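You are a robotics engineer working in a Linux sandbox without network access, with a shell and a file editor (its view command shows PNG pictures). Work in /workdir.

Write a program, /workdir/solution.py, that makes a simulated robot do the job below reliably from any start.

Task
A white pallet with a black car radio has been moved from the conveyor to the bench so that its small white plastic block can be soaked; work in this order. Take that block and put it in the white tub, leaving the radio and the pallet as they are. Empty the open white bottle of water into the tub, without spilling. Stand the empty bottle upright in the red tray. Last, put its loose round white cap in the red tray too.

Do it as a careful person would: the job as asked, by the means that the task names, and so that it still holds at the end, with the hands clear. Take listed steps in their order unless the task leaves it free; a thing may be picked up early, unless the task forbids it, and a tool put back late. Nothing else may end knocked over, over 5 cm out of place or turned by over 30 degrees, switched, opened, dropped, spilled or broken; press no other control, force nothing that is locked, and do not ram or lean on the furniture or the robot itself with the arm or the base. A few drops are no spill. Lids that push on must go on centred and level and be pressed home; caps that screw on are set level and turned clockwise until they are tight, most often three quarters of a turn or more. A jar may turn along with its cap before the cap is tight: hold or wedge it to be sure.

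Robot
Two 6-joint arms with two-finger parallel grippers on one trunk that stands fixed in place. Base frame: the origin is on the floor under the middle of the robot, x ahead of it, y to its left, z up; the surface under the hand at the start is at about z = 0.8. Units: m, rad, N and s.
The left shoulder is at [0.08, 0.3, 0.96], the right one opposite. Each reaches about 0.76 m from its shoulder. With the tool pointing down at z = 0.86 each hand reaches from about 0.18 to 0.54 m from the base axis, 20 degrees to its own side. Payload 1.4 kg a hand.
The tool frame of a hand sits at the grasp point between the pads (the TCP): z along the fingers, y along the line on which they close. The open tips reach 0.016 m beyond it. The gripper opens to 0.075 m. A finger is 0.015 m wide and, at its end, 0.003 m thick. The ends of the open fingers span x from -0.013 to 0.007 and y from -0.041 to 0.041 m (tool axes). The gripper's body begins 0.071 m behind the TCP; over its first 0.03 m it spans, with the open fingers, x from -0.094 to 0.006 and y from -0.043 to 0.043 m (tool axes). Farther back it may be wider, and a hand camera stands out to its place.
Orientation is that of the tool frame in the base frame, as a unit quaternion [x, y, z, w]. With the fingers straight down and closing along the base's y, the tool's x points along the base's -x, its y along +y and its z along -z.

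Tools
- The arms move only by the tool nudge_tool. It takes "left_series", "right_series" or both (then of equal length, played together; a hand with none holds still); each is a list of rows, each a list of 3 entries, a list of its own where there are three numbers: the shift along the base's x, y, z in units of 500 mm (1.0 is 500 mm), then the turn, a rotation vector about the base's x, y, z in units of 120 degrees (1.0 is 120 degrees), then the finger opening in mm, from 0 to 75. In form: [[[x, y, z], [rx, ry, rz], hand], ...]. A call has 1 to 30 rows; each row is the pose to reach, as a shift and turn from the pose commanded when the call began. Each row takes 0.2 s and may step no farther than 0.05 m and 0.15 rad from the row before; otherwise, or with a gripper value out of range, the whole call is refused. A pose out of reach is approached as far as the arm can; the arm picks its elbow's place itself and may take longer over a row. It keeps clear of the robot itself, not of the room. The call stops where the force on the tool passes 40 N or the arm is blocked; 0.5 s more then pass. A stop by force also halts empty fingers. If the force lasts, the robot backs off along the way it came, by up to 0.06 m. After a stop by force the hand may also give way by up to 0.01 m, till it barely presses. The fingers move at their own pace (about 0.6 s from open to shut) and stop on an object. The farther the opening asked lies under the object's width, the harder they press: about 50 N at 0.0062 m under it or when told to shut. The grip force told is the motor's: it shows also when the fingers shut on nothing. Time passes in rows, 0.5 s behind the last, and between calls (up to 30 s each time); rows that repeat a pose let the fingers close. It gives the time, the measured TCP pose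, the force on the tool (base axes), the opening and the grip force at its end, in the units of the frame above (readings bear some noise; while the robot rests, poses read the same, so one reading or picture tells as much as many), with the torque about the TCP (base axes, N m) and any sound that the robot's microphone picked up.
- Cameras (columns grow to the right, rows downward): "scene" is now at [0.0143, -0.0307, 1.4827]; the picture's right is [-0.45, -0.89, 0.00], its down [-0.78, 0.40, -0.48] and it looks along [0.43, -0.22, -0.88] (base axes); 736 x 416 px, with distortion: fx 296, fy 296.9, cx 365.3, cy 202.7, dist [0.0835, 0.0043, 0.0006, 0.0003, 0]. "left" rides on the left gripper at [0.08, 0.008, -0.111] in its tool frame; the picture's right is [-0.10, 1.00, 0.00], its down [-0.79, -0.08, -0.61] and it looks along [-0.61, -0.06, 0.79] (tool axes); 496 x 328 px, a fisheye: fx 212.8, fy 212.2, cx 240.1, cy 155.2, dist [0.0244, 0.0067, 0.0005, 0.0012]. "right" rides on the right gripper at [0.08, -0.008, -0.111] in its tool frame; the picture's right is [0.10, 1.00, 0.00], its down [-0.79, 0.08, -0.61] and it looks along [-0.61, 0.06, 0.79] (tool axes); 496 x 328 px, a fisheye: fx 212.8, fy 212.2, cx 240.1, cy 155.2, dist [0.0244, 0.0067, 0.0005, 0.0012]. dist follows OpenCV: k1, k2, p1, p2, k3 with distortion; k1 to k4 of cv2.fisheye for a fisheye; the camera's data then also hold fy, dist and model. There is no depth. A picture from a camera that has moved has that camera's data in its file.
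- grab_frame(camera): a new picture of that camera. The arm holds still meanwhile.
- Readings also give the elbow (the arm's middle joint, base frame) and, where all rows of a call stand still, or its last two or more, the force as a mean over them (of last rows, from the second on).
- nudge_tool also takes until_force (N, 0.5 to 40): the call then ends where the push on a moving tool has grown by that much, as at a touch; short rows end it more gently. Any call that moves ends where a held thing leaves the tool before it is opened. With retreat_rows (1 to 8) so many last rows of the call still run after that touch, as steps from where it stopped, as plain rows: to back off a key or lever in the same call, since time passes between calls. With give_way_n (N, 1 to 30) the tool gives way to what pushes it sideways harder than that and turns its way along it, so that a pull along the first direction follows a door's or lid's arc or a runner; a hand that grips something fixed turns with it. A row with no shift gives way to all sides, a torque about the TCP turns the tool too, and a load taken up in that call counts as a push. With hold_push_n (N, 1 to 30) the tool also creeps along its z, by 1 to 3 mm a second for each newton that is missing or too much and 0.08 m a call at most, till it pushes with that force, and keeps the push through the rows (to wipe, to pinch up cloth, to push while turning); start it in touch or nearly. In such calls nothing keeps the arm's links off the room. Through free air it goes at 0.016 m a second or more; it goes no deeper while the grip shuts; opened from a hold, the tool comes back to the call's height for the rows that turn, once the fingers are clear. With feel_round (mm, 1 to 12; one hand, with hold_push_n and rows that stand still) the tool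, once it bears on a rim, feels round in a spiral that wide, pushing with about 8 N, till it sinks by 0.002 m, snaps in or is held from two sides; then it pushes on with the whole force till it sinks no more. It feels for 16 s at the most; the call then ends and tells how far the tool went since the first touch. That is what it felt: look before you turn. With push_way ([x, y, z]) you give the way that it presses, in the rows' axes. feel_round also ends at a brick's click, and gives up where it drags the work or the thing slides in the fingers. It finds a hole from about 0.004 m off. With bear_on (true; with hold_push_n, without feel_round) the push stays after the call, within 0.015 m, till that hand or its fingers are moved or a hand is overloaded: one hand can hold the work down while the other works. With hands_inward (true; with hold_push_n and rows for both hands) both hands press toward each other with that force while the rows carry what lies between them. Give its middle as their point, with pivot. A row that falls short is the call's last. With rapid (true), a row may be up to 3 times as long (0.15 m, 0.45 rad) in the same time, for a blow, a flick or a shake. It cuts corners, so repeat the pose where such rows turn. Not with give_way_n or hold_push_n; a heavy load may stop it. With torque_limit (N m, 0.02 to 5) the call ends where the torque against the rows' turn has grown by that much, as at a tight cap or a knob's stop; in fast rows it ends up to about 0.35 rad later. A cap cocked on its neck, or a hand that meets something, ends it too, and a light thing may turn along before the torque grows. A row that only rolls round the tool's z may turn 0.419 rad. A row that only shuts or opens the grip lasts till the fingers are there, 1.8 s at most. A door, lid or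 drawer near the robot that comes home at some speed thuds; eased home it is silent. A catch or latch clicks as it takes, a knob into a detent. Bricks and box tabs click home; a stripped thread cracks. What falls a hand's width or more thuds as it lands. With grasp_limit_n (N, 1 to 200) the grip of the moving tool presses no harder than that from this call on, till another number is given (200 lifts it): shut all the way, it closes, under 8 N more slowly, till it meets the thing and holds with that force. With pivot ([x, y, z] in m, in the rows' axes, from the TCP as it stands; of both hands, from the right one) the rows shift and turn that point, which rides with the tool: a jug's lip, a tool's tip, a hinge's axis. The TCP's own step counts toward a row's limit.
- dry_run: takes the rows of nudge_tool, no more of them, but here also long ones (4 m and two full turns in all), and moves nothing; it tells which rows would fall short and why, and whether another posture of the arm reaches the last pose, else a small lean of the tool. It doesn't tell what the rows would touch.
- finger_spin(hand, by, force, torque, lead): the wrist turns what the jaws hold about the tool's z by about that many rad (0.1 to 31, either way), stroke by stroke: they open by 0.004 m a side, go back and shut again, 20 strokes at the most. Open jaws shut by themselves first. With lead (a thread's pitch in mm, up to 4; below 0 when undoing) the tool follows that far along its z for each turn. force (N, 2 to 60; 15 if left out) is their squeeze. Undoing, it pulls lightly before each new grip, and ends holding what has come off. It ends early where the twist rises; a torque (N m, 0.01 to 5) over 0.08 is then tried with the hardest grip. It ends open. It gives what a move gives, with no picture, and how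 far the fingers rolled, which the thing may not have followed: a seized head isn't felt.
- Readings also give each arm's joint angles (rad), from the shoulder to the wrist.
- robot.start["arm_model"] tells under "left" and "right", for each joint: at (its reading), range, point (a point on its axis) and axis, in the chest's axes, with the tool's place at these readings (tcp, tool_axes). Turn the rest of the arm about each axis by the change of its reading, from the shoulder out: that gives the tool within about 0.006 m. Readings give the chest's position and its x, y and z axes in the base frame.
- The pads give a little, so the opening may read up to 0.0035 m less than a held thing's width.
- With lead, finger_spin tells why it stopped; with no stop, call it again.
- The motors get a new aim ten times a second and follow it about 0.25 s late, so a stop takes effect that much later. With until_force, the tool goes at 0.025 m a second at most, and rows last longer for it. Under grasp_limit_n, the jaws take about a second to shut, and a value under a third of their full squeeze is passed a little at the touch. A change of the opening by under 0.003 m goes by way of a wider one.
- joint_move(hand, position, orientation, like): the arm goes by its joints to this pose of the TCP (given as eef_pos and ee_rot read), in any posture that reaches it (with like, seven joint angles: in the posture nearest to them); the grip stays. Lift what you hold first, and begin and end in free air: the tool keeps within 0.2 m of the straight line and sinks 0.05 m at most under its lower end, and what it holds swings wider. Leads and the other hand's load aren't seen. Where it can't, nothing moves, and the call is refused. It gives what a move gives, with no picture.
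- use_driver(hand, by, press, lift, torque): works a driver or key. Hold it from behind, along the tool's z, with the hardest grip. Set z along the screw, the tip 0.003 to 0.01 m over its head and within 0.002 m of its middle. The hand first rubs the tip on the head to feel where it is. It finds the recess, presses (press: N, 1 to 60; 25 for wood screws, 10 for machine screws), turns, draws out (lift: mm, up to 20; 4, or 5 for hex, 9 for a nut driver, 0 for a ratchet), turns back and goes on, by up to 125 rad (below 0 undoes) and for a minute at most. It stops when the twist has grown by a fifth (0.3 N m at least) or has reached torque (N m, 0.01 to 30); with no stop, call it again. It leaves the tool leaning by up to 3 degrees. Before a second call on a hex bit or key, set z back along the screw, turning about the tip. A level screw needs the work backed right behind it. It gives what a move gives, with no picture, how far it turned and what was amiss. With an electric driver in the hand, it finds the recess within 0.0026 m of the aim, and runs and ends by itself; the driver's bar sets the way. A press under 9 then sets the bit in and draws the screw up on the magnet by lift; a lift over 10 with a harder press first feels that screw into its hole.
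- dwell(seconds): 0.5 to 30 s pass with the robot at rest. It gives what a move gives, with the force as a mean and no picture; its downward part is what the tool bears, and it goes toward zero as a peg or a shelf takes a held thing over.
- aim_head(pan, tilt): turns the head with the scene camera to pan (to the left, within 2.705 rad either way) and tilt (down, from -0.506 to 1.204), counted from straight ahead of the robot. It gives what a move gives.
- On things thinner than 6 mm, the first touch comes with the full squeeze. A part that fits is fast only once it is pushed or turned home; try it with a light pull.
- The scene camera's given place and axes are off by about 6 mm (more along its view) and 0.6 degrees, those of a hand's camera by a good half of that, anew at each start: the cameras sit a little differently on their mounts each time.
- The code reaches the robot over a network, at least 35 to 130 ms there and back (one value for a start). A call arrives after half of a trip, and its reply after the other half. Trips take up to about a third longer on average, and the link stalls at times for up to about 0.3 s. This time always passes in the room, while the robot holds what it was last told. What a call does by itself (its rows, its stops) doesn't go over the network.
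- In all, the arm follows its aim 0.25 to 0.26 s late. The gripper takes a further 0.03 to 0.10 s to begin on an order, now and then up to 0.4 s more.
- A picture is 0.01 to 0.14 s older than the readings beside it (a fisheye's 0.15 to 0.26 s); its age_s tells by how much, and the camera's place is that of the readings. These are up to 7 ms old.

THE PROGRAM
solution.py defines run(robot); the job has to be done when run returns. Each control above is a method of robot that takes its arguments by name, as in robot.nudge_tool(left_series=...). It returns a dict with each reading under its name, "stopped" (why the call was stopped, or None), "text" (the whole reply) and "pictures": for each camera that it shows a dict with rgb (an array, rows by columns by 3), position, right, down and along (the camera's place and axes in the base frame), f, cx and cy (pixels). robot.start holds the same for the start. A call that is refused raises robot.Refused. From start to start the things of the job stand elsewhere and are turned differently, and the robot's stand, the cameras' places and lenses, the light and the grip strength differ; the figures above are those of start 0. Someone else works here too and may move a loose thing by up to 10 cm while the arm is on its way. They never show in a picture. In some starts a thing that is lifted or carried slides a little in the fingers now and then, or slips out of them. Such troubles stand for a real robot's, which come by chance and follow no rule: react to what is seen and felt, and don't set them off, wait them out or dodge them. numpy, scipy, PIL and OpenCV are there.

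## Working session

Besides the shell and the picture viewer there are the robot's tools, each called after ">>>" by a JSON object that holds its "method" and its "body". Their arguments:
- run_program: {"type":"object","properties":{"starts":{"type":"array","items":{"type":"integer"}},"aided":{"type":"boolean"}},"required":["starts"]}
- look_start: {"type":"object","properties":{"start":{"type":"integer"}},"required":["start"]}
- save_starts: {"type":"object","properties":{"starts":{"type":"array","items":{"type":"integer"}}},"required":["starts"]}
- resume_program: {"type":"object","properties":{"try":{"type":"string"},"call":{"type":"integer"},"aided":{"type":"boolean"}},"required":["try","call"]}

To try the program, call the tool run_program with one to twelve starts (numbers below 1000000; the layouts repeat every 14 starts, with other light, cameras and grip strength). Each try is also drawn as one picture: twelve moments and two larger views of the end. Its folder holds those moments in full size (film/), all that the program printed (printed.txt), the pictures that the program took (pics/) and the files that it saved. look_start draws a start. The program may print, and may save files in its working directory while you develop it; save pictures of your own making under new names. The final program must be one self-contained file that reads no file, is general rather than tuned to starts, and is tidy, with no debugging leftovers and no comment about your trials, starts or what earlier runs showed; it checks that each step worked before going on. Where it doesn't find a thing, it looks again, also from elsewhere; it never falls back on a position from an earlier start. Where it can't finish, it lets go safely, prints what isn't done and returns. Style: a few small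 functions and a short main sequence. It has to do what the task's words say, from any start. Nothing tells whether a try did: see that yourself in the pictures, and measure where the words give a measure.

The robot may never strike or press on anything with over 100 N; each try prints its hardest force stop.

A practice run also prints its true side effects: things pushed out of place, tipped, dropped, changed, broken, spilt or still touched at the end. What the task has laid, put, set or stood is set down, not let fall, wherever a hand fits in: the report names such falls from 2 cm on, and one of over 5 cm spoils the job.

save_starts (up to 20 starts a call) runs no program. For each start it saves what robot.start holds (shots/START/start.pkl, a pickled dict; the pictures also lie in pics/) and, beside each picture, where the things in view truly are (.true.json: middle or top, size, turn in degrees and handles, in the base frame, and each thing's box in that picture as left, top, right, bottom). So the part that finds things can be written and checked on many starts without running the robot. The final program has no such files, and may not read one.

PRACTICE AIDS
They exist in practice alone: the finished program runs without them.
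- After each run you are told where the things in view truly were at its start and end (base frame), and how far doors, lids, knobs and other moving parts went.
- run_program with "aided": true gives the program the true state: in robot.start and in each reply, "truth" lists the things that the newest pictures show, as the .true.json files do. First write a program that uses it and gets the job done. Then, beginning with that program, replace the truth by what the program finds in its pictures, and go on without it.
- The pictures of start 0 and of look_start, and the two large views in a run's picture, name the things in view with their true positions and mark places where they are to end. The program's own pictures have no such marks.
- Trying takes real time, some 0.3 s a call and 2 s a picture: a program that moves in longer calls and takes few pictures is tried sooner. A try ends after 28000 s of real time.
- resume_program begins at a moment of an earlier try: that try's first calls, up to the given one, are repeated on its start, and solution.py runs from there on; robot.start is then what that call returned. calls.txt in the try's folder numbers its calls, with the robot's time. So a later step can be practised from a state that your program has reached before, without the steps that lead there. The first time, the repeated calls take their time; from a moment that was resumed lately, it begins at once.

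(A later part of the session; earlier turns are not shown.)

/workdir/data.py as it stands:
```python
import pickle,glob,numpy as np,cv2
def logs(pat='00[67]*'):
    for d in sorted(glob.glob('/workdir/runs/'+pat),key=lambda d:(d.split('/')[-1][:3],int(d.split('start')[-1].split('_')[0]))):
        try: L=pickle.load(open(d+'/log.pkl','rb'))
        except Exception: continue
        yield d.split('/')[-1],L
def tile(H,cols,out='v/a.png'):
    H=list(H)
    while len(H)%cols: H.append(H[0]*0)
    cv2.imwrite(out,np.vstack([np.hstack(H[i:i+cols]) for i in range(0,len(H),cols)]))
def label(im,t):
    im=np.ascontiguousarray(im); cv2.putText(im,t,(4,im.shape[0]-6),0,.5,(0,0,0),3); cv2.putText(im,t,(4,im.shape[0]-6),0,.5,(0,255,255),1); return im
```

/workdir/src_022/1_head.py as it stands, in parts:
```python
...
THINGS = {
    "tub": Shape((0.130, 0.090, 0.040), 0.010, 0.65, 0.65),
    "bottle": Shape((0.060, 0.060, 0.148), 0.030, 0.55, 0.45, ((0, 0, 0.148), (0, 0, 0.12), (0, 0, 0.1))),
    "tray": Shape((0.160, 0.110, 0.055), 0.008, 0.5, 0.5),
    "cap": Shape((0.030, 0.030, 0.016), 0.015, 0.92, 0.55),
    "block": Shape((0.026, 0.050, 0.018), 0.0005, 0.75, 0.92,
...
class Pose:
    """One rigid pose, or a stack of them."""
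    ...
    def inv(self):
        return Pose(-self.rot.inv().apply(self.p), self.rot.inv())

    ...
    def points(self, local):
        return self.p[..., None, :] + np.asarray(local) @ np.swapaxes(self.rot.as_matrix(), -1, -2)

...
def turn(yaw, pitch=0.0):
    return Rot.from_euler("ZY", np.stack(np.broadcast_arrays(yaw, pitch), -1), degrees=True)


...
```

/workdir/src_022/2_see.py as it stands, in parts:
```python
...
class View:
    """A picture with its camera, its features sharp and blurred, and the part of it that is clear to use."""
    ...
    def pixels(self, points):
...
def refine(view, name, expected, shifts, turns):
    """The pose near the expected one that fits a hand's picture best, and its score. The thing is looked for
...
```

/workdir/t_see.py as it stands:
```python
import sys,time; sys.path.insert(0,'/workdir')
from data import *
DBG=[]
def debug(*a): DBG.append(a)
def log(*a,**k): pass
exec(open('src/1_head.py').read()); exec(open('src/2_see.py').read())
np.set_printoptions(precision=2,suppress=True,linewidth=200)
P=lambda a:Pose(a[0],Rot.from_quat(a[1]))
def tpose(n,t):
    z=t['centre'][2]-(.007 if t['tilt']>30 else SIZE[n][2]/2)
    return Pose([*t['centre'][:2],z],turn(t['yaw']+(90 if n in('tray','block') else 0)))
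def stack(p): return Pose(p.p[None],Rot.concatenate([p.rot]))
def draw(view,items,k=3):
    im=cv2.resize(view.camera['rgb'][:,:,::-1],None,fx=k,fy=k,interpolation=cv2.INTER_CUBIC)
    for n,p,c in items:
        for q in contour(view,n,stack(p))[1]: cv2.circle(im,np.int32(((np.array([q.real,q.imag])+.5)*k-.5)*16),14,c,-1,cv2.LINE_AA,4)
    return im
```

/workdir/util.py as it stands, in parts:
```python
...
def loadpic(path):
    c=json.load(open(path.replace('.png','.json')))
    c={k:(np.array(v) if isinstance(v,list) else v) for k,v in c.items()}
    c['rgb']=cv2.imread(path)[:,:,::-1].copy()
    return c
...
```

View /workdir/v/a.png

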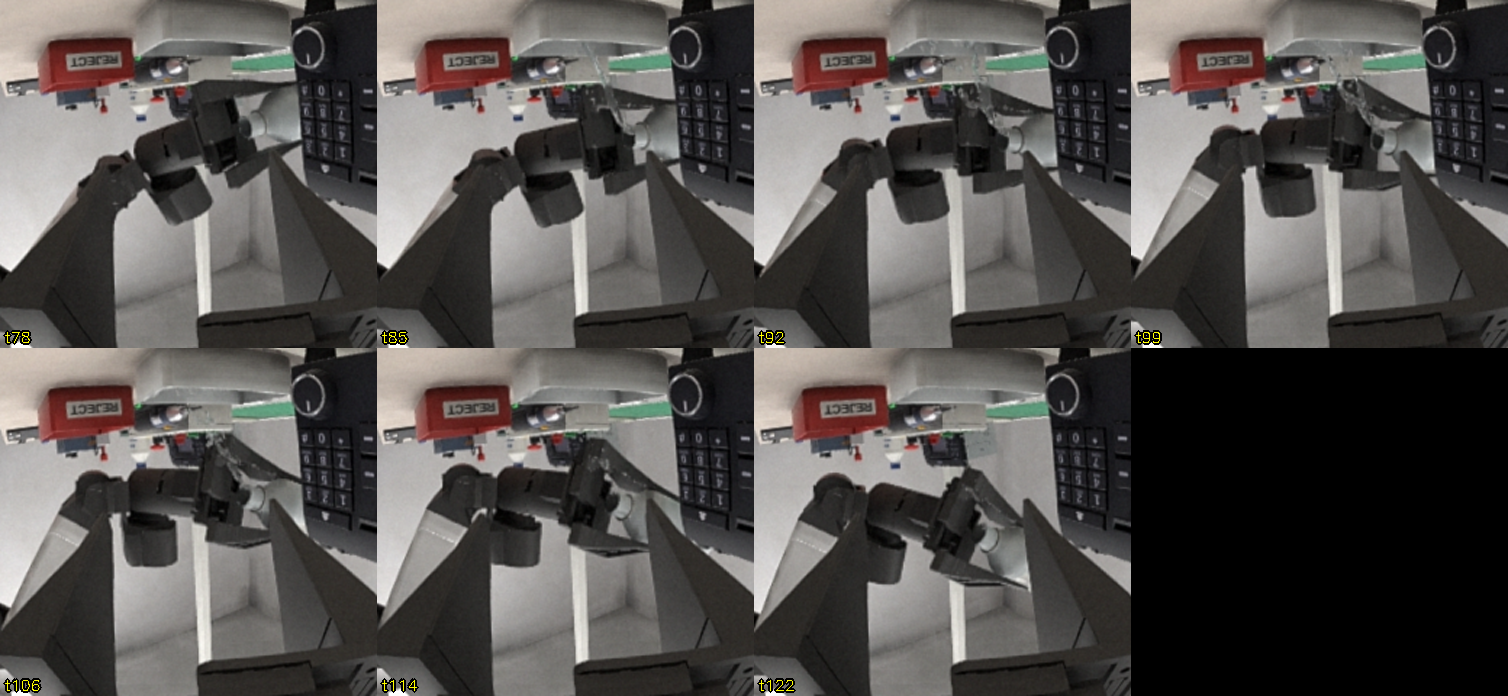

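>>> {"method": "run_program", "body": {"starts": [126,127,128,129,130,131,132]}}

```text
start 126: the program ran to its end; ended at 178 s after 76 calls; force stops 0; side effects: none; picture: runs/027_start126/film.png
truly, at the start (base frame, m): small white edge block middle [0.472, 0.142, 0.809], turned -90.0 degrees; sponge tub middle [0.584, -0.073, 0.82], turned 178.0 degrees; rinse water bottle middle [0.562, -0.177, 0.874], turned 12.0 degrees; reject tray top [0.405, -0.222, 0.804], turned 58.0 degrees; lid middle [0.4, 0.01, 0.808], turned -90.0 degrees; reject tray middle [0.405, -0.222, 0.827], turned 58.0 degrees; radio volume knob middle [0.52, 0.248, 0.855], turned to 0.0 degrees (shut 0.0, open 270.0); radio mute key middle [0.532, 0.256, 0.888], slid to -0.0 (shut 0.0, open 0.001); radio aux key middle [0.534, 0.256, 0.904], slid to -0.0 (shut 0.0, open 0.001); radio test key middle [0.53, 0.237, 0.888], slid to -0.0 (shut 0.0, open 0.001); radio fm key middle [0.536, 0.256, 0.92], slid to -0.0 (shut 0.0, open 0.001); radio disc key middle [0.532, 0.237, 0.904], slid to -0.0 (shut 0.0, open 0.001); radio am key middle [0.534, 0.237, 0.92], slid to -0.0 (shut 0.0, open 0.001); radio power key middle [0.538, 0.246, 0.936], slid to -0.0 (shut 0.0, open 0.001); radio lower left soft key middle [0.527, 0.211, 0.881], slid to -0.0 (shut 0.0, open 0.001); radio upper left soft key middle [0.53, 0.211, 0.902], slid to -0.0 (shut 0.0, open 0.001)
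truly, at the end (base frame, m): small white edge block middle [0.46, 0.127, 0.807], turned -78.0 degrees; sponge tub middle [0.584, -0.073, 0.82], turned 178.0 degrees; rinse water bottle middle [0.562, -0.177, 0.874], turned 12.0 degrees; reject tray top [0.405, -0.222, 0.804], turned 58.0 degrees; lid middle [0.4, 0.01, 0.808], turned -90.0 degrees; reject tray middle [0.405, -0.222, 0.827], turned 58.0 degrees; blue print button middle [0.434, 0.68, 0.877], slid to -0.0 (shut 0.0, open 0.002); printer lid middle [0.51, 0.71, 0.882], turned to -0.0 degrees (shut 0.0, open 110.0); label printer middle [0.476, 0.71, 0.839], turned -90.0 degrees; marker pen middle [0.405, 0.835, 0.809], turned -20.0 degrees; sponge middle [0.63, 0.515, 0.816]; label printer cord middle [0.629, 0.647, 0.808]; electric screwdriver middle [0.617, -0.357, 0.831], turned -90.0 degrees; radio fm key middle [0.536, 0.256, 0.92], slid to -0.0 (shut 0.0, open 0.001); radio power key middle [0.538, 0.246, 0.936], slid to -0.0 (shut 0.0, open 0.001); radio aux key middle [0.534, 0.256, 0.904], slid to -0.0 (shut 0.0, open 0.001)
truly, parts that move: radio volume knob turns from 0 (shut) to 270 (open) degrees: 0 at the start, 0 to 0 on the way, 0 at the end; radio mute key slides from 0 (shut) to 1 (open) mm: -0 at the start, -0 to -0 on the way, -0 at the end; radio aux key slides from 0 (shut) to 1 (open) mm: -0 at the start, -0 to -0 on the way, -0 at the end; radio test key slides from 0 (shut) to 1 (open) mm: -0 at the start, -0 to -0 on the way, -0 at the end; radio fm key slides from 0 (shut) to 1 (open) mm: -0 at the start, -0 to -0 on the way, -0 at the end; radio disc key slides from 0 (shut) to 1 (open) mm: -0 at the start, -0 to -0 on the way, -0 at the end; radio am key slides from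 0 (shut) to 1 (open) mm: -0 at the start, -0 to -0 on the way, -0 at the end; radio power key slides from 0 (shut) to 1 (open) mm: -0 at the start, -0 to -0 on the way, -0 at the end
the block is not in the fingers
the block is not where it was
the block is not where it was
the block is not where it was
the block is not where it was
the block is not where it was
Not done: put the block in the tub; empty the bottle into the tub; stand the bottle in the tray; put the cap in the tray

start 127: the program ran to its end; ended at 373 s after 188 calls; force stops 0; side effects: none; picture: runs/027_start127/film.png
truly, at the start (base frame, m): small white edge block middle [0.422, 0.192, 0.809], turned -90.0 degrees; sponge tub middle [0.522, -0.037, 0.82], turned -18.0 degrees; rinse water bottle middle [0.509, -0.167, 0.874], turned -178.0 degrees; reject tray top [0.368, -0.231, 0.804], turned -93.0 degrees; lid middle [0.35, 0.06, 0.808], turned -90.0 degrees; reject tray middle [0.368, -0.231, 0.827], turned -93.0 degrees; radio volume knob middle [0.47, 0.298, 0.855], turned to 0.0 degrees (shut 0.0, open 270.0); radio test key middle [0.48, 0.287, 0.888], slid to -0.0 (shut 0.0, open 0.001); radio lower left soft key middle [0.477, 0.261, 0.881], slid to -0.0 (shut 0.0, open 0.001); radio mute key middle [0.482, 0.306, 0.888], slid to -0.0 (shut 0.0, open 0.001); screwdriver direction slider middle [0.567, -0.27, 0.853], slid to 0.0 (shut 0.0, open 0.009); radio disc key middle [0.482, 0.287, 0.904], slid to -0.0 (shut 0.0, open 0.001); radio aux key middle [0.484, 0.306, 0.904], slid to -0.0 (shut 0.0, open 0.001); radio upper left soft key middle [0.48, 0.261, 0.902], slid to -0.0 (shut 0.0, open 0.001); electric screwdriver middle [0.567, -0.307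, 0.831], turned -90.0 degrees; radio am key middle [0.484, 0.287, 0.92], slid to -0.0 (shut 0.0, open 0.001)
truly, at the end (base frame, m): small white edge block middle [0.531, -0.033, 0.813], turned -61.0 degrees; sponge tub middle [0.522, -0.037, 0.82], turned -18.0 degrees; rinse water bottle middle [0.412, -0.24, 0.878], turned 136.0 degrees; reject tray top [0.368, -0.231, 0.804], turned -93.0 degrees; lid middle [0.349, -0.247, 0.812], turned -93.0 degrees; reject tray middle [0.368, -0.231, 0.827], turned -93.0 degrees; blue print button middle [0.384, 0.73, 0.877], slid to -0.0 (shut 0.0, open 0.002); printer lid middle [0.46, 0.76, 0.882], turned to -0.0 degrees (shut 0.0, open 110.0); label printer middle [0.426, 0.76, 0.839], turned -90.0 degrees; radio fm key middle [0.486, 0.306, 0.92], slid to -0.0 (shut 0.0, open 0.001); radio power key middle [0.488, 0.296, 0.936], slid to -0.0 (shut 0.0, open 0.001); radio aux key middle [0.484, 0.306, 0.904], slid to -0.0 (shut 0.0, open 0.001); radio mute key middle [0.482, 0.306, 0.888], slid to -0.0 (shut 0.0, open 0.001); radio am key middle [0.484, 0.287, 0.92], slid to -0.0 (shut 0.0, open 0.001); radio disc key middle [0.482, 0.287, 0.904], slid to -0.0 (shut 0.0, open 0.001); radio test key middle [0.48, 0.287, 0.888], slid to -0.0 (shut 0.0, open 0.001)
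truly, parts that move: radio volume knob turns from 0 (shut) to 270 (open) degrees: 0 at the start, 0 to 0 on the way, 0 at the end; radio test key slides from 0 (shut) to 1 (open) mm: -0 at the start, -0 to -0 on the way, -0 at the end; radio lower left soft key slides from 0 (shut) to 1 (open) mm: -0 at the start, -0 to -0 on the way, -0 at the end; radio mute key slides from 0 (shut) to 1 (open) mm: -0 at the start, -0 to -0 on the way, -0 at the end; screwdriver direction slider slides from 0 (shut) to 9 (open) mm: 0 at the start, 0 to 0 on the way, 0 at the end; radio disc key slides from 0 (shut) to 1 (open) mm: -0 at the start, -0 to -0 on the way, -0 at the end; radio aux key slides from 0 (shut) to 1 (open) mm: -0 at the start, -0 to -0 on the way, -0 at the end; radio upper left soft key slides from 0 (shut) to 1 (open) mm: -0 at the start, -0 to -0 on the way, -0 at the end
the block is not where it was
the bottle is not in the fingers
the bottle is not where it was
the bottle is not in the fingers
Done.

start 128: the program ran to its end; ended at 258 s after 123 calls; force stops 0; side effects: none; picture: runs/027_start128/film.png
truly, at the start (base frame, m): small white edge block middle [0.522, 0.242, 0.809], turned -90.0 degrees; sponge tub middle [0.459, 0.011, 0.82], turned -163.0 degrees; rinse water bottle middle [0.627, -0.091, 0.874], turned 90.0 degrees; reject tray top [0.434, -0.194, 0.804], turned 171.0 degrees; lid middle [0.45, 0.11, 0.808], turned -90.0 degrees; reject tray middle [0.434, -0.194, 0.827], turned 171.0 degrees; radio back key middle [0.571, 0.276, 0.844], slid to -0.0 (shut 0.0, open 0.001); radio lower left soft key middle [0.577, 0.311, 0.881], slid to -0.0 (shut 0.0, open 0.001); radio upper left soft key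 middle [0.58, 0.311, 0.902], slid to -0.0 (shut 0.0, open 0.001); radio seek key middle [0.57, 0.25, 0.844], slid to -0.0 (shut 0.0, open 0.001); radio test key middle [0.58, 0.337, 0.888], slid to -0.0 (shut 0.0, open 0.001); radio disc key middle [0.582, 0.337, 0.904], slid to -0.0 (shut 0.0, open 0.001); radio tone key middle [0.571, 0.224, 0.844], slid to -0.0 (shut 0.0, open 0.001); radio mute key middle [0.582, 0.356, 0.888], slid to -0.0 (shut 0.0, open 0.001); radio am key middle [0.584, 0.337, 0.92], slid to -0.0 (shut 0.0, open 0.001); radio aux key middle [0.584, 0.356, 0.904], slid to -0.0 (shut 0.0, open 0.001)
truly, at the end (base frame, m): small white edge block middle [0.463, 0.017, 0.813], turned -166.0 degrees; sponge tub middle [0.459, 0.011, 0.82], turned -163.0 degrees; rinse water bottle middle [0.455, -0.158, 0.878], turned 3.0 degrees; reject tray top [0.434, -0.194, 0.804], turned 171.0 degrees; lid middle [0.447, -0.226, 0.812], turned -5.0 degrees; reject tray middle [0.434, -0.194, 0.827], turned 171.0 degrees; blue print button middle [0.484, 0.78, 0.877], slid to -0.0 (shut 0.0, open 0.002); radio fm key middle [0.586, 0.356, 0.92], slid to -0.0 (shut 0.0, open 0.001); radio power key middle [0.588, 0.346, 0.936], slid to -0.0 (shut 0.0, open 0.001); radio aux key middle [0.584, 0.356, 0.904], slid to -0.0 (shut 0.0, open 0.001); radio am key middle [0.584, 0.337, 0.92], slid to -0.0 (shut 0.0, open 0.001); radio mute key middle [0.582, 0.356, 0.888], slid to -0.0 (shut 0.0, open 0.001); radio disc key middle [0.582, 0.337, 0.904], slid to -0.0 (shut 0.0, open 0.001); radio test key middle [0.58, 0.337, 0.888], slid to -0.0 (shut 0.0, open 0.001); radio volume knob middle [0.57, 0.348, 0.855], turned to 0.0 degrees (shut 0.0, open 270.0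); radio upper left soft key middle [0.58, 0.311, 0.902], slid to -0.0 (shut 0.0, open 0.001)
truly, parts that move: radio back key slides from 0 (shut) to 1 (open) mm: -0 at the start, -0 to -0 on the way, -0 at the end; radio lower left soft key slides from 0 (shut) to 1 (open) mm: -0 at the start, -0 to -0 on the way, -0 at the end; radio upper left soft key slides from 0 (shut) to 1 (open) mm: -0 at the start, -0 to -0 on the way, -0 at the end; radio seek key slides from 0 (shut) to 1 (open) mm: -0 at the start, -0 to -0 on the way, -0 at the end; radio test key slides from 0 (shut) to 1 (open) mm: -0 at the start, -0 to -0 on the way, -0 at the end; radio disc key slides from 0 (shut) to 1 (open) mm: -0 at the start, -0 to -0 on the way, -0 at the end; radio tone key slides from 0 (shut) to 1 (open) mm: -0 at the start, -0 to -0 on the way, -0 at the end; radio mute key slides from 0 (shut) to 1 (open) mm: -0 at the start, -0 to -0 on the way, -0 at the end
Done.

start 129: the program ran to its end; ended at 275 s after 135 calls; force stops 0; side effects: none; picture: runs/027_start129/film.png
truly, at the start (base frame, m): small white edge block middle [0.504, 0.151, 0.809], turned 93.0 degrees; sponge tub middle [0.585, -0.072, 0.82], turned -172.0 degrees; rinse water bottle middle [0.622, -0.205, 0.874], turned -9.0 degrees; reject tray top [0.507, -0.288, 0.804], turned 180.0 degrees; lid middle [0.45, 0.01, 0.808], turned -90.0 degrees; reject tray middle [0.507, -0.288, 0.827], turned 180.0 degrees; radio volume knob middle [0.57, 0.248, 0.855], turned to 0.0 degrees (shut 0.0, open 270.0); radio mute key middle [0.582, 0.256, 0.888], slid to -0.0 (shut 0.0, open 0.001); radio aux key middle [0.584, 0.256, 0.904], slid to -0.0 (shut 0.0, open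 0.001); radio test key middle [0.58, 0.237, 0.888], slid to -0.0 (shut 0.0, open 0.001); radio disc key middle [0.582, 0.237, 0.904], slid to -0.0 (shut 0.0, open 0.001); radio fm key middle [0.586, 0.256, 0.92], slid to -0.0 (shut 0.0, open 0.001); radio am key middle [0.584, 0.237, 0.92], slid to -0.0 (shut 0.0, open 0.001); radio lower left soft key middle [0.577, 0.211, 0.881], slid to -0.0 (shut 0.0, open 0.001); radio upper left soft key middle [0.58, 0.211, 0.902], slid to -0.0 (shut 0.0, open 0.001); radio power key middle [0.588, 0.246, 0.936], slid to -0.0 (shut 0.0, open 0.001)
truly, at the end (base frame, m): small white edge block middle [0.59, -0.063, 0.811], turned 45.0 degrees; sponge tub middle [0.585, -0.072, 0.82], turned -172.0 degrees; rinse water bottle middle [0.525, -0.266, 0.878], turned -82.0 degrees; reject tray top [0.505, -0.288, 0.804], turned 179.0 degrees; lid middle [0.505, -0.32, 0.812], turned -13.0 degrees; reject tray middle [0.505, -0.288, 0.827], turned 179.0 degrees; blue print button middle [0.484, 0.68, 0.877], slid to -0.0 (shut 0.0, open 0.002); label printer middle [0.526, 0.71, 0.839], turned -90.0 degrees; printer lid middle [0.56, 0.71, 0.882], turned to -0.0 degrees (shut 0.0, open 110.0); marker pen middle [0.455, 0.835, 0.809], turned -20.0 degrees; radio fm key middle [0.586, 0.256, 0.92], slid to -0.0 (shut 0.0, open 0.001); radio power key middle [0.588, 0.246, 0.936], slid to -0.0 (shut 0.0, open 0.001); radio aux key middle [0.584, 0.256, 0.904], slid to -0.0 (shut 0.0, open 0.001); radio mute key middle [0.582, 0.256, 0.888], slid to -0.0 (shut 0.0, open 0.001); radio am key middle [0.584, 0.237, 0.92], slid to -0.0 (shut 0.0, open 0.001); radio disc key middle [0.582, 0.237, 0.904], slid to -0.0 (shut 0.0, open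 0.001)
truly, parts that move: radio volume knob turns from 0 (shut) to 270 (open) degrees: 0 at the start, 0 to 0 on the way, 0 at the end; radio mute key slides from 0 (shut) to 1 (open) mm: -0 at the start, -0 to -0 on the way, -0 at the end; radio aux key slides from 0 (shut) to 1 (open) mm: -0 at the start, -0 to -0 on the way, -0 at the end; radio test key slides from 0 (shut) to 1 (open) mm: -0 at the start, -0 to -0 on the way, -0 at the end; radio disc key slides from 0 (shut) to 1 (open) mm: -0 at the start, -0 to -0 on the way, -0 at the end; radio fm key slides from 0 (shut) to 1 (open) mm: -0 at the start, -0 to -0 on the way, -0 at the end; radio am key slides from 0 (shut) to 1 (open) mm: -0 at the start, -0 to -0 on the way, -0 at the end; radio lower left soft key slides from 0 (shut) to 1 (open) mm: -0 at the start, -0 to -0 on the way, -0 at the end
Done.

start 130: the program ran to its end; ended at 249 s after 125 calls; force stops 0; side effects: none; picture: runs/027_start130/film.png
truly, at the start (base frame, m): small white edge block middle [0.472, 0.142, 0.809], turned -90.0 degrees; sponge tub middle [0.463, -0.096, 0.82], turned -94.0 degrees; rinse water bottle middle [0.631, -0.109, 0.874], turned -95.0 degrees; reject tray top [0.443, -0.259, 0.804], turned 99.0 degrees; lid middle [0.4, 0.01, 0.808], turned -90.0 degrees; reject tray middle [0.443, -0.259, 0.827], turned 99.0 degrees; radio volume knob middle [0.52, 0.248, 0.855], turned to 0.0 degrees (shut 0.0, open 270.0); radio aux key middle [0.534, 0.256, 0.904], slid to -0.0 (shut 0.0, open 0.001); radio test key middle [0.53, 0.237, 0.888], slid to -0.0 (shut 0.0, open 0.001); radio fm key middle [0.536, 0.256, 0.92], slid to -0.0 (shut 0.0, open 0.001); radio disc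 key middle [0.532, 0.237, 0.904], slid to -0.0 (shut 0.0, open 0.001); radio am key middle [0.534, 0.237, 0.92], slid to -0.0 (shut 0.0, open 0.001); radio lower left soft key middle [0.527, 0.211, 0.881], slid to -0.0 (shut 0.0, open 0.001); radio power key middle [0.538, 0.246, 0.936], slid to -0.0 (shut 0.0, open 0.001); radio upper left soft key middle [0.53, 0.211, 0.902], slid to -0.0 (shut 0.0, open 0.001); radio back key middle [0.521, 0.176, 0.844], slid to -0.0 (shut 0.0, open 0.001)
truly, at the end (base frame, m): small white edge block middle [0.467, -0.099, 0.811], turned -111.0 degrees; sponge tub middle [0.463, -0.096, 0.82], turned -94.0 degrees; rinse water bottle middle [0.485, -0.245, 0.878], turned 177.0 degrees; reject tray top [0.443, -0.259, 0.804], turned 99.0 degrees; lid middle [0.434, -0.249, 0.812], turned -41.0 degrees; reject tray middle [0.443, -0.259, 0.827], turned 99.0 degrees; blue print button middle [0.434, 0.68, 0.877], slid to -0.0 (shut 0.0, open 0.002); printer lid middle [0.51, 0.71, 0.882], turned to -0.0 degrees (shut 0.0, open 110.0); label printer middle [0.476, 0.71, 0.839], turned -90.0 degrees; marker pen middle [0.405, 0.835, 0.809], turned -20.0 degrees; radio fm key middle [0.536, 0.256, 0.92], slid to -0.0 (shut 0.0, open 0.001); radio power key middle [0.538, 0.246, 0.936], slid to -0.0 (shut 0.0, open 0.001); radio aux key middle [0.534, 0.256, 0.904], slid to -0.0 (shut 0.0, open 0.001); radio mute key middle [0.532, 0.256, 0.888], slid to -0.0 (shut 0.0, open 0.001); sponge middle [0.63, 0.515, 0.816]; radio am key middle [0.534, 0.237, 0.92], slid to -0.0 (shut 0.0, open 0.001)
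truly, parts that move: radio volume knob turns from 0 (shut) to 270 (open) degrees: 0 at the start, 0 to 0 on the way, 0 at the end; radio aux key slides from 0 (shut) to 1 (open) mm: -0 at the start, -0 to -0 on the way, -0 at the end; radio test key slides from 0 (shut) to 1 (open) mm: -0 at the start, -0 to -0 on the way, -0 at the end; radio fm key slides from 0 (shut) to 1 (open) mm: -0 at the start, -0 to -0 on the way, -0 at the end; radio disc key slides from 0 (shut) to 1 (open) mm: -0 at the start, -0 to -0 on the way, -0 at the end; radio am key slides from 0 (shut) to 1 (open) mm: -0 at the start, -0 to -0 on the way, -0 at the end; radio lower left soft key slides from 0 (shut) to 1 (open) mm: -0 at the start, -0 to -0 on the way, -0 at the end; radio power key slides from 0 (shut) to 1 (open) mm: -0 at the start, -0 to -0 on the way, -0 at the end
Done.

start 131: the program ran to its end; ended at 249 s after 129 calls; force stops 0; side effects: none; picture: runs/027_start131/film.png
truly, at the start (base frame, m): small white edge block middle [0.522, 0.142, 0.809], turned -90.0 degrees; sponge tub middle [0.47, -0.089, 0.82], turned -164.0 degrees; rinse water bottle middle [0.627, -0.146, 0.874], turned -34.0 degrees; reject tray top [0.512, -0.321, 0.804], turned 45.0 degrees; lid middle [0.45, 0.01, 0.808], turned -90.0 degrees; reject tray middle [0.512, -0.321, 0.827], turned 45.0 degrees; radio volume knob middle [0.57, 0.248, 0.855], turned to 0.0 degrees (shut 0.0, open 270.0); radio mute key middle [0.582, 0.256, 0.888], slid to -0.0 (shut 0.0, open 0.001); radio aux key middle [0.584, 0.256, 0.904], slid to -0.0 (shut 0.0, open 0.001); radio test key middle [0.58, 0.237, 0.888], slid to -0.0 (shut 0.0, open 0.001); radio disc key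 middle [0.582, 0.237, 0.904], slid to -0.0 (shut 0.0, open 0.001); radio fm key middle [0.586, 0.256, 0.92], slid to -0.0 (shut 0.0, open 0.001); radio am key middle [0.584, 0.237, 0.92], slid to -0.0 (shut 0.0, open 0.001); radio lower left soft key middle [0.577, 0.211, 0.881], slid to -0.0 (shut 0.0, open 0.001); radio power key middle [0.588, 0.246, 0.936], slid to -0.0 (shut 0.0, open 0.001); radio upper left soft key middle [0.58, 0.211, 0.902], slid to -0.0 (shut 0.0, open 0.001)
truly, at the end (base frame, m): small white edge block middle [0.477, -0.087, 0.813], turned -161.0 degrees; sponge tub middle [0.47, -0.089, 0.82], turned -164.0 degrees; rinse water bottle middle [0.539, -0.348, 0.878], turned -59.0 degrees; reject tray top [0.512, -0.321, 0.804], turned 45.0 degrees; lid middle [0.499, -0.307, 0.812], turned -93.0 degrees; reject tray middle [0.512, -0.321, 0.827], turned 45.0 degrees; blue print button middle [0.484, 0.68, 0.877], slid to -0.0 (shut 0.0, open 0.002); label printer middle [0.526, 0.71, 0.839], turned -90.0 degrees; printer lid middle [0.56, 0.71, 0.882], turned to -0.0 degrees (shut 0.0, open 110.0); radio fm key middle [0.586, 0.256, 0.92], slid to -0.0 (shut 0.0, open 0.001); radio power key middle [0.588, 0.246, 0.936], slid to -0.0 (shut 0.0, open 0.001); radio aux key middle [0.584, 0.256, 0.904], slid to -0.0 (shut 0.0, open 0.001); marker pen middle [0.455, 0.835, 0.809], turned -20.0 degrees; radio mute key middle [0.582, 0.256, 0.888], slid to -0.0 (shut 0.0, open 0.001); radio am key middle [0.584, 0.237, 0.92], slid to -0.0 (shut 0.0, open 0.001); radio disc key middle [0.582, 0.237, 0.904], slid to -0.0 (shut 0.0, open 0.001)
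truly, parts that move: radio volume knob turns from 0 (shut) to 270 (open) degrees: 0 at the start, 0 to 0 on the way, 0 at the end; radio mute key slides from 0 (shut) to 1 (open) mm: -0 at the start, -0 to -0 on the way, -0 at the end; radio aux key slides from 0 (shut) to 1 (open) mm: -0 at the start, -0 to -0 on the way, -0 at the end; radio test key slides from 0 (shut) to 1 (open) mm: -0 at the start, -0 to -0 on the way, -0 at the end; radio disc key slides from 0 (shut) to 1 (open) mm: -0 at the start, -0 to -0 on the way, -0 at the end; radio fm key slides from 0 (shut) to 1 (open) mm: -0 at the start, -0 to -0 on the way, -0 at the end; radio am key slides from 0 (shut) to 1 (open) mm: -0 at the start, -0 to -0 on the way, -0 at the end; radio lower left soft key slides from 0 (shut) to 1 (open) mm: -0 at the start, -0 to -0 on the way, -0 at the end
Done.

start 132: the program ran to its end; ended at 286 s after 143 calls; force stops 0; side effects: none; picture: runs/027_start132/film.png
truly, at the start (base frame, m): small white edge block middle [0.472, 0.242, 0.809], turned -90.0 degrees; sponge tub middle [0.451, 0.009, 0.82], turned 163.0 degrees; rinse water bottle middle [0.652, 0.042, 0.874], turned 24.0 degrees; reject tray top [0.412, -0.176, 0.804], turned 121.0 degrees; lid middle [0.4, 0.11, 0.808], turned -90.0 degrees; reject tray middle [0.412, -0.176, 0.827], turned 121.0 degrees; radio back key middle [0.521, 0.276, 0.844], slid to -0.0 (shut 0.0, open 0.001); radio volume knob middle [0.52, 0.348, 0.855], turned to 0.0 degrees (shut 0.0, open 270.0); radio seek key middle [0.52, 0.25, 0.844], slid to -0.0 (shut 0.0, open 0.001); radio tone key middle [0.521, 0.224, 0.844], slid to -0.0 (shut 0.0, open 0.001); radio lower right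 soft key middle [0.527, 0.188, 0.881], slid to -0.0 (shut 0.0, open 0.001); radio upper right soft key middle [0.53, 0.188, 0.902], slid to -0.0 (shut 0.0, open 0.001); radio star key middle [0.529, 0.168, 0.882], slid to -0.0 (shut 0.0, open 0.001); radio number seven key middle [0.53, 0.168, 0.895], slid to -0.0 (shut 0.0, open 0.001); radio number four key middle [0.532, 0.168, 0.908], slid to -0.0 (shut 0.0, open 0.001); radio number one key middle [0.534, 0.168, 0.921], slid to -0.0 (shut 0.0, open 0.001)
truly, at the end (base frame, m): sponge tub middle [0.451, 0.009, 0.82], turned 163.0 degrees; rinse water bottle middle [0.379, -0.205, 0.878], turned 46.0 degrees; reject tray top [0.412, -0.176, 0.804], turned 122.0 degrees; lid middle [0.437, -0.165, 0.812], turned -52.0 degrees; reject tray middle [0.412, -0.176, 0.827], turned 122.0 degrees; radio fm key middle [0.536, 0.356, 0.92], slid to -0.0 (shut 0.0, open 0.001); radio power key middle [0.538, 0.346, 0.936], slid to -0.0 (shut 0.0, open 0.001); radio aux key middle [0.534, 0.356, 0.904], slid to -0.0 (shut 0.0, open 0.001); radio mute key middle [0.532, 0.356, 0.888], slid to -0.0 (shut 0.0, open 0.001); radio am key middle [0.534, 0.337, 0.92], slid to -0.0 (shut 0.0, open 0.001); radio disc key middle [0.532, 0.337, 0.904], slid to -0.0 (shut 0.0, open 0.001); radio test key middle [0.53, 0.337, 0.888], slid to -0.0 (shut 0.0, open 0.001); radio volume knob middle [0.52, 0.348, 0.855], turned to 0.0 degrees (shut 0.0, open 270.0); radio upper left soft key middle [0.53, 0.311, 0.902], slid to -0.0 (shut 0.0, open 0.001); printer lid middle [0.51, 0.81, 0.882], turned to -0.0 degrees (shut 0.0, open 110.0); radio lower left soft key middle [0.527, 0.311, 0.881], slid to -0.0 (shut 0.0, open 0.001)
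truly, parts that move: radio back key slides from 0 (shut) to 1 (open) mm: -0 at the start, -0 to -0 on the way, -0 at the end; radio volume knob turns from 0 (shut) to 270 (open) degrees: 0 at the start, 0 to 0 on the way, 0 at the end; radio seek key slides from 0 (shut) to 1 (open) mm: -0 at the start, -0 to -0 on the way, -0 at the end; radio tone key slides from 0 (shut) to 1 (open) mm: -0 at the start, -0 to -0 on the way, -0 at the end; radio lower right soft key slides from 0 (shut) to 1 (open) mm: -0 at the start, -0 to -0 on the way, -0 at the end; radio upper right soft key slides from 0 (shut) to 1 (open) mm: -0 at the start, -0 to -0 on the way, -0 at the end; radio star key slides from 0 (shut) to 1 (open) mm: -0 at the start, -0 to -0 on the way, -0 at the end; radio number seven key slides from 0 (shut) to 1 (open) mm: -0 at the start, -0 to -0 on the way, -0 at the end
the block is not where it was
Done.
```

```bash
cd /workdir && ls runs/027_start126/pics | grep png | tr '\n' ' '; python3 - <<'EOF'
from data import *
import glob
fs=sorted(glob.glob('runs/027_start126/pics/*.png'))[3:]
T=[]
for f in fs[:9]:
    im=cv2.imread(f)
    if 'scene' in f: im=cv2.resize(im[170:252,240:364],(496,328),interpolation=cv2.INTER_CUBIC)
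    T.append(label(im,f.split('/')[-1]))
tile(T,3,'v/a.png')
EOF
sed -n 1,32p runs/027_start126/calls.txt | tr '\n' ';'
```

```text
000_left.png 000_right.png 000_scene.png 005_scene.png 011_left.png 014_left.png 028_scene.png 033_right.png 043_scene.png 048_right.png 051_right.png 058_scene.png 063_left.png 071_scene.png 076_left.png 083_scene.png 088_left.png 095_scene.png 1 3.6 s nudge_tool;2 7.1 s nudge_tool;3 8.4 s aim_head;4 8.5 s grab_frame;5 18.2 s nudge_tool;6 20.5 s nudge_tool;7 21.5 s nudge_tool;8 22.5 s nudge_tool;9 22.7 s grab_frame;10 25.6 s nudge_tool;11 25.7 s grab_frame;12 29.4 s nudge_tool;13 30.3 s nudge_tool;14 32.4 s nudge_tool;15 33.8 s nudge_tool;16 35.9 s nudge_tool;17 37.4 s nudge_tool;18 39.3 s nudge_tool;19 41.8 s nudge_tool;20 43.9 s nudge_tool;21 45.0 s aim_head;22 45.2 s grab_frame;23 56.9 s nudge_tool;24 60.0 s nudge_tool;25 61.0 s nudge_tool;26 61.2 s grab_frame;27 64.1 s nudge_tool;28 66.0 s nudge_tool;29 67.1 s nudge_tool;30 70.3 s nudge_tool;31 71.2 s nudge_tool;32 74.0 s nudge_tool;
```

View /workdir/v/a.png

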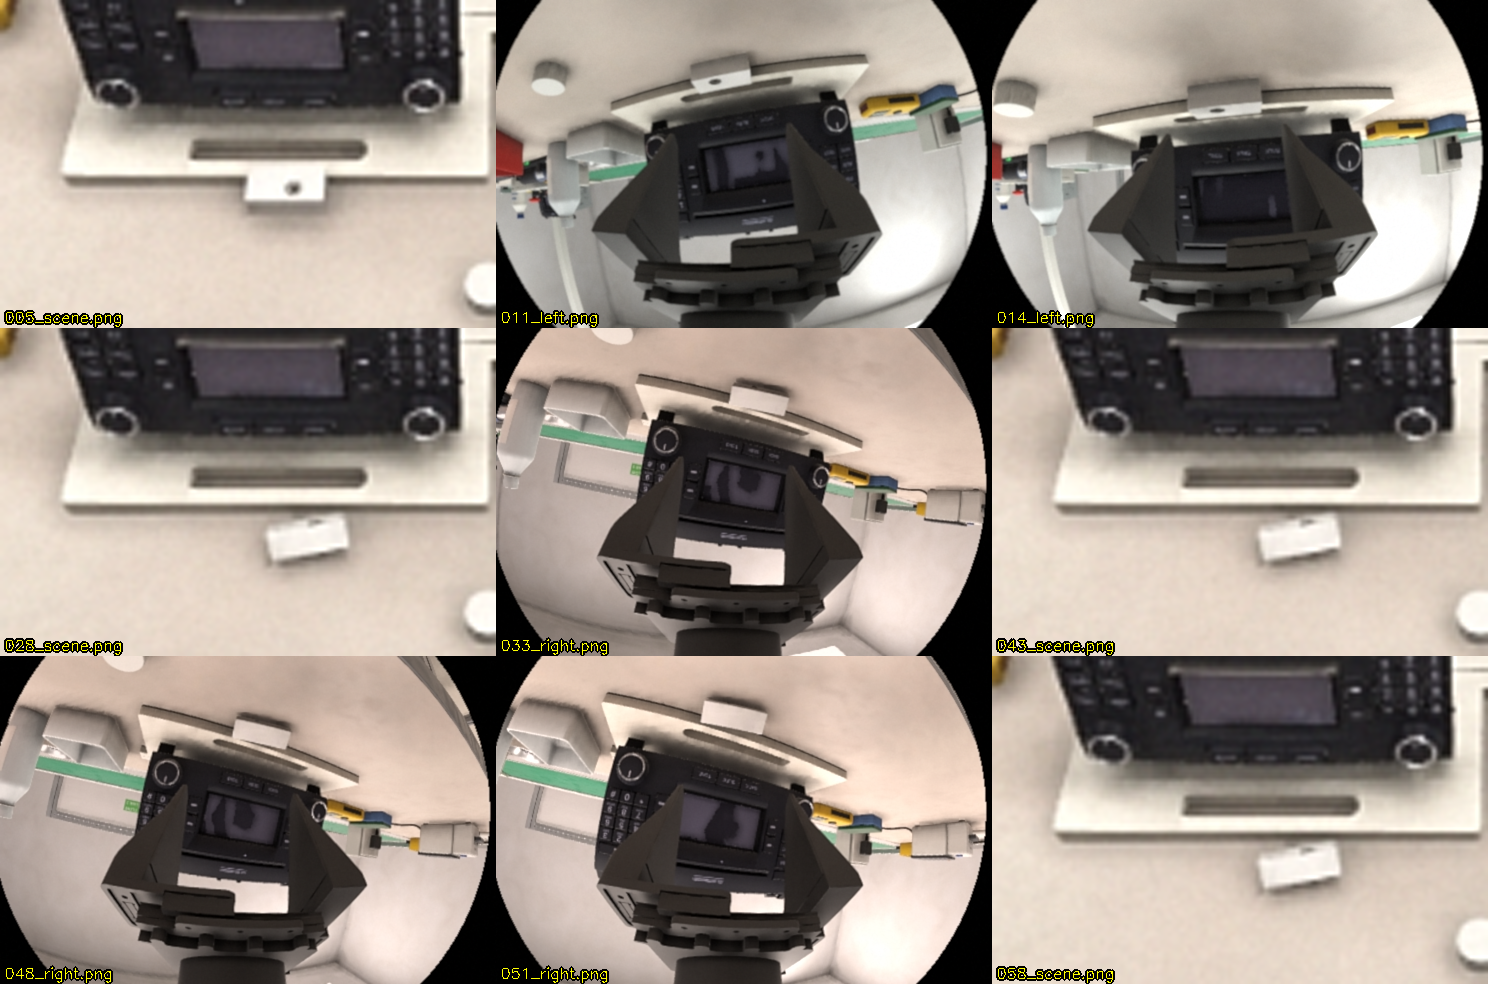

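```bash
cd /workdir && cat > t_126.py <<'EOF'
exec(open('t_see.py').read())
from util import loadpic
import glob,collections
print(collections.Counter(L[-1]['truth']['block']['tilt'] for n,L in logs('0[12]*') if L and 'block' in L[-1].get('truth',{})))
print([n for n,L in logs('0[012]*') if 'block is not in the f' in open('runs/'+n+'/printed.txt').read()],[n for n,L in logs('0[012]*') if 'cap is not in the f' in open('runs/'+n+'/printed.txt').read()])
exp=Pose([.47,.127,.8],turn(12.)); T=[]
for f in sorted(glob.glob('runs/027_start126/pics/0[3-9]*t.png')):
    v=View(loadpic(f)); o=[]; it=[]
    for hole,roll in ((1,6),(0,6),(0,60)):
        keep=THINGS['block']
        if not hole: THINGS['block']=keep._replace(hole=())
        s,seen=refine(v,'block',exp,[.04,.04,.02],[6,roll,7]); THINGS['block']=keep
        o+=['%.2f'%s,(seen.points([[0,0,.009]])[0]-exp.p)*1000,(exp.rot.inv()*seen.rot).as_rotvec(degrees=True).round()]; it.append(seen)
    print(f[-13:],*o)
    c=v.pixels(seen.p[None])[0]; im=draw(v,[('block',it[0],(0,0,255)),('block',it[2],(0,255,0))],4); x,y=int(c.real*4),int(c.imag*4)
    T.append(im[y-90:y+150,x-200:x+200])
tile(T,3)
EOF
OMP_NUM_THREADS=1 python3 t_126.py
```

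```text
Counter({0: 31, 45: 13})
['006_start0', '014_start52'] ['011_start20', '014_start56']
033_right.png 0.86 [-3.01 17.87 13.13] [9. 9. 0.] 0.90 [-8.19 16.2  15.91] [7. 9. 1.] 1.13 [-8.08 17.1  11.8 ] [ 4. 27. -6.]
048_right.png 0.81 [ 7.8  20.15  5.76] [ 1.  1. -3.] 0.93 [-10.45  14.8   16.85] [ 8.  9. -0.] 1.22 [-8.29 16.45 11.09] [ 5. 27. -3.]
051_right.png 0.83 [-8.92 11.95 17.32] [ 8.  3. -2.] 0.78 [-8.04 11.58 16.29] [ 6.  2. -3.] 1.38 [-10.43  11.72  12.08] [ 4. 34. -3.]
/063_left.png 0.76 [ -4.49 -11.44  17.24] [ 2.  7. -3.] 0.85 [ -7.21 -11.12  17.9 ] [-1.  5.  1.] 1.27 [ -9.37 -12.12  13.71] [-4. 31.  4.]
/076_left.png 0.81 [ -4.44 -11.75  17.34] [ 1.  6. -3.] 0.85 [ -7.93 -11.47  18.55] [-1.  5.  2.] 1.27 [-10.24 -12.48  14.57] [-4. 31.  3.]
/088_left.png 0.82 [ -7.09 -11.45  17.5 ] [-0.  5.  1.] 0.83 [ -7.9  -11.68  18.17] [-1.  4.  1.] 1.29 [-10.19 -12.56  13.84] [-5. 32.  2.]
```

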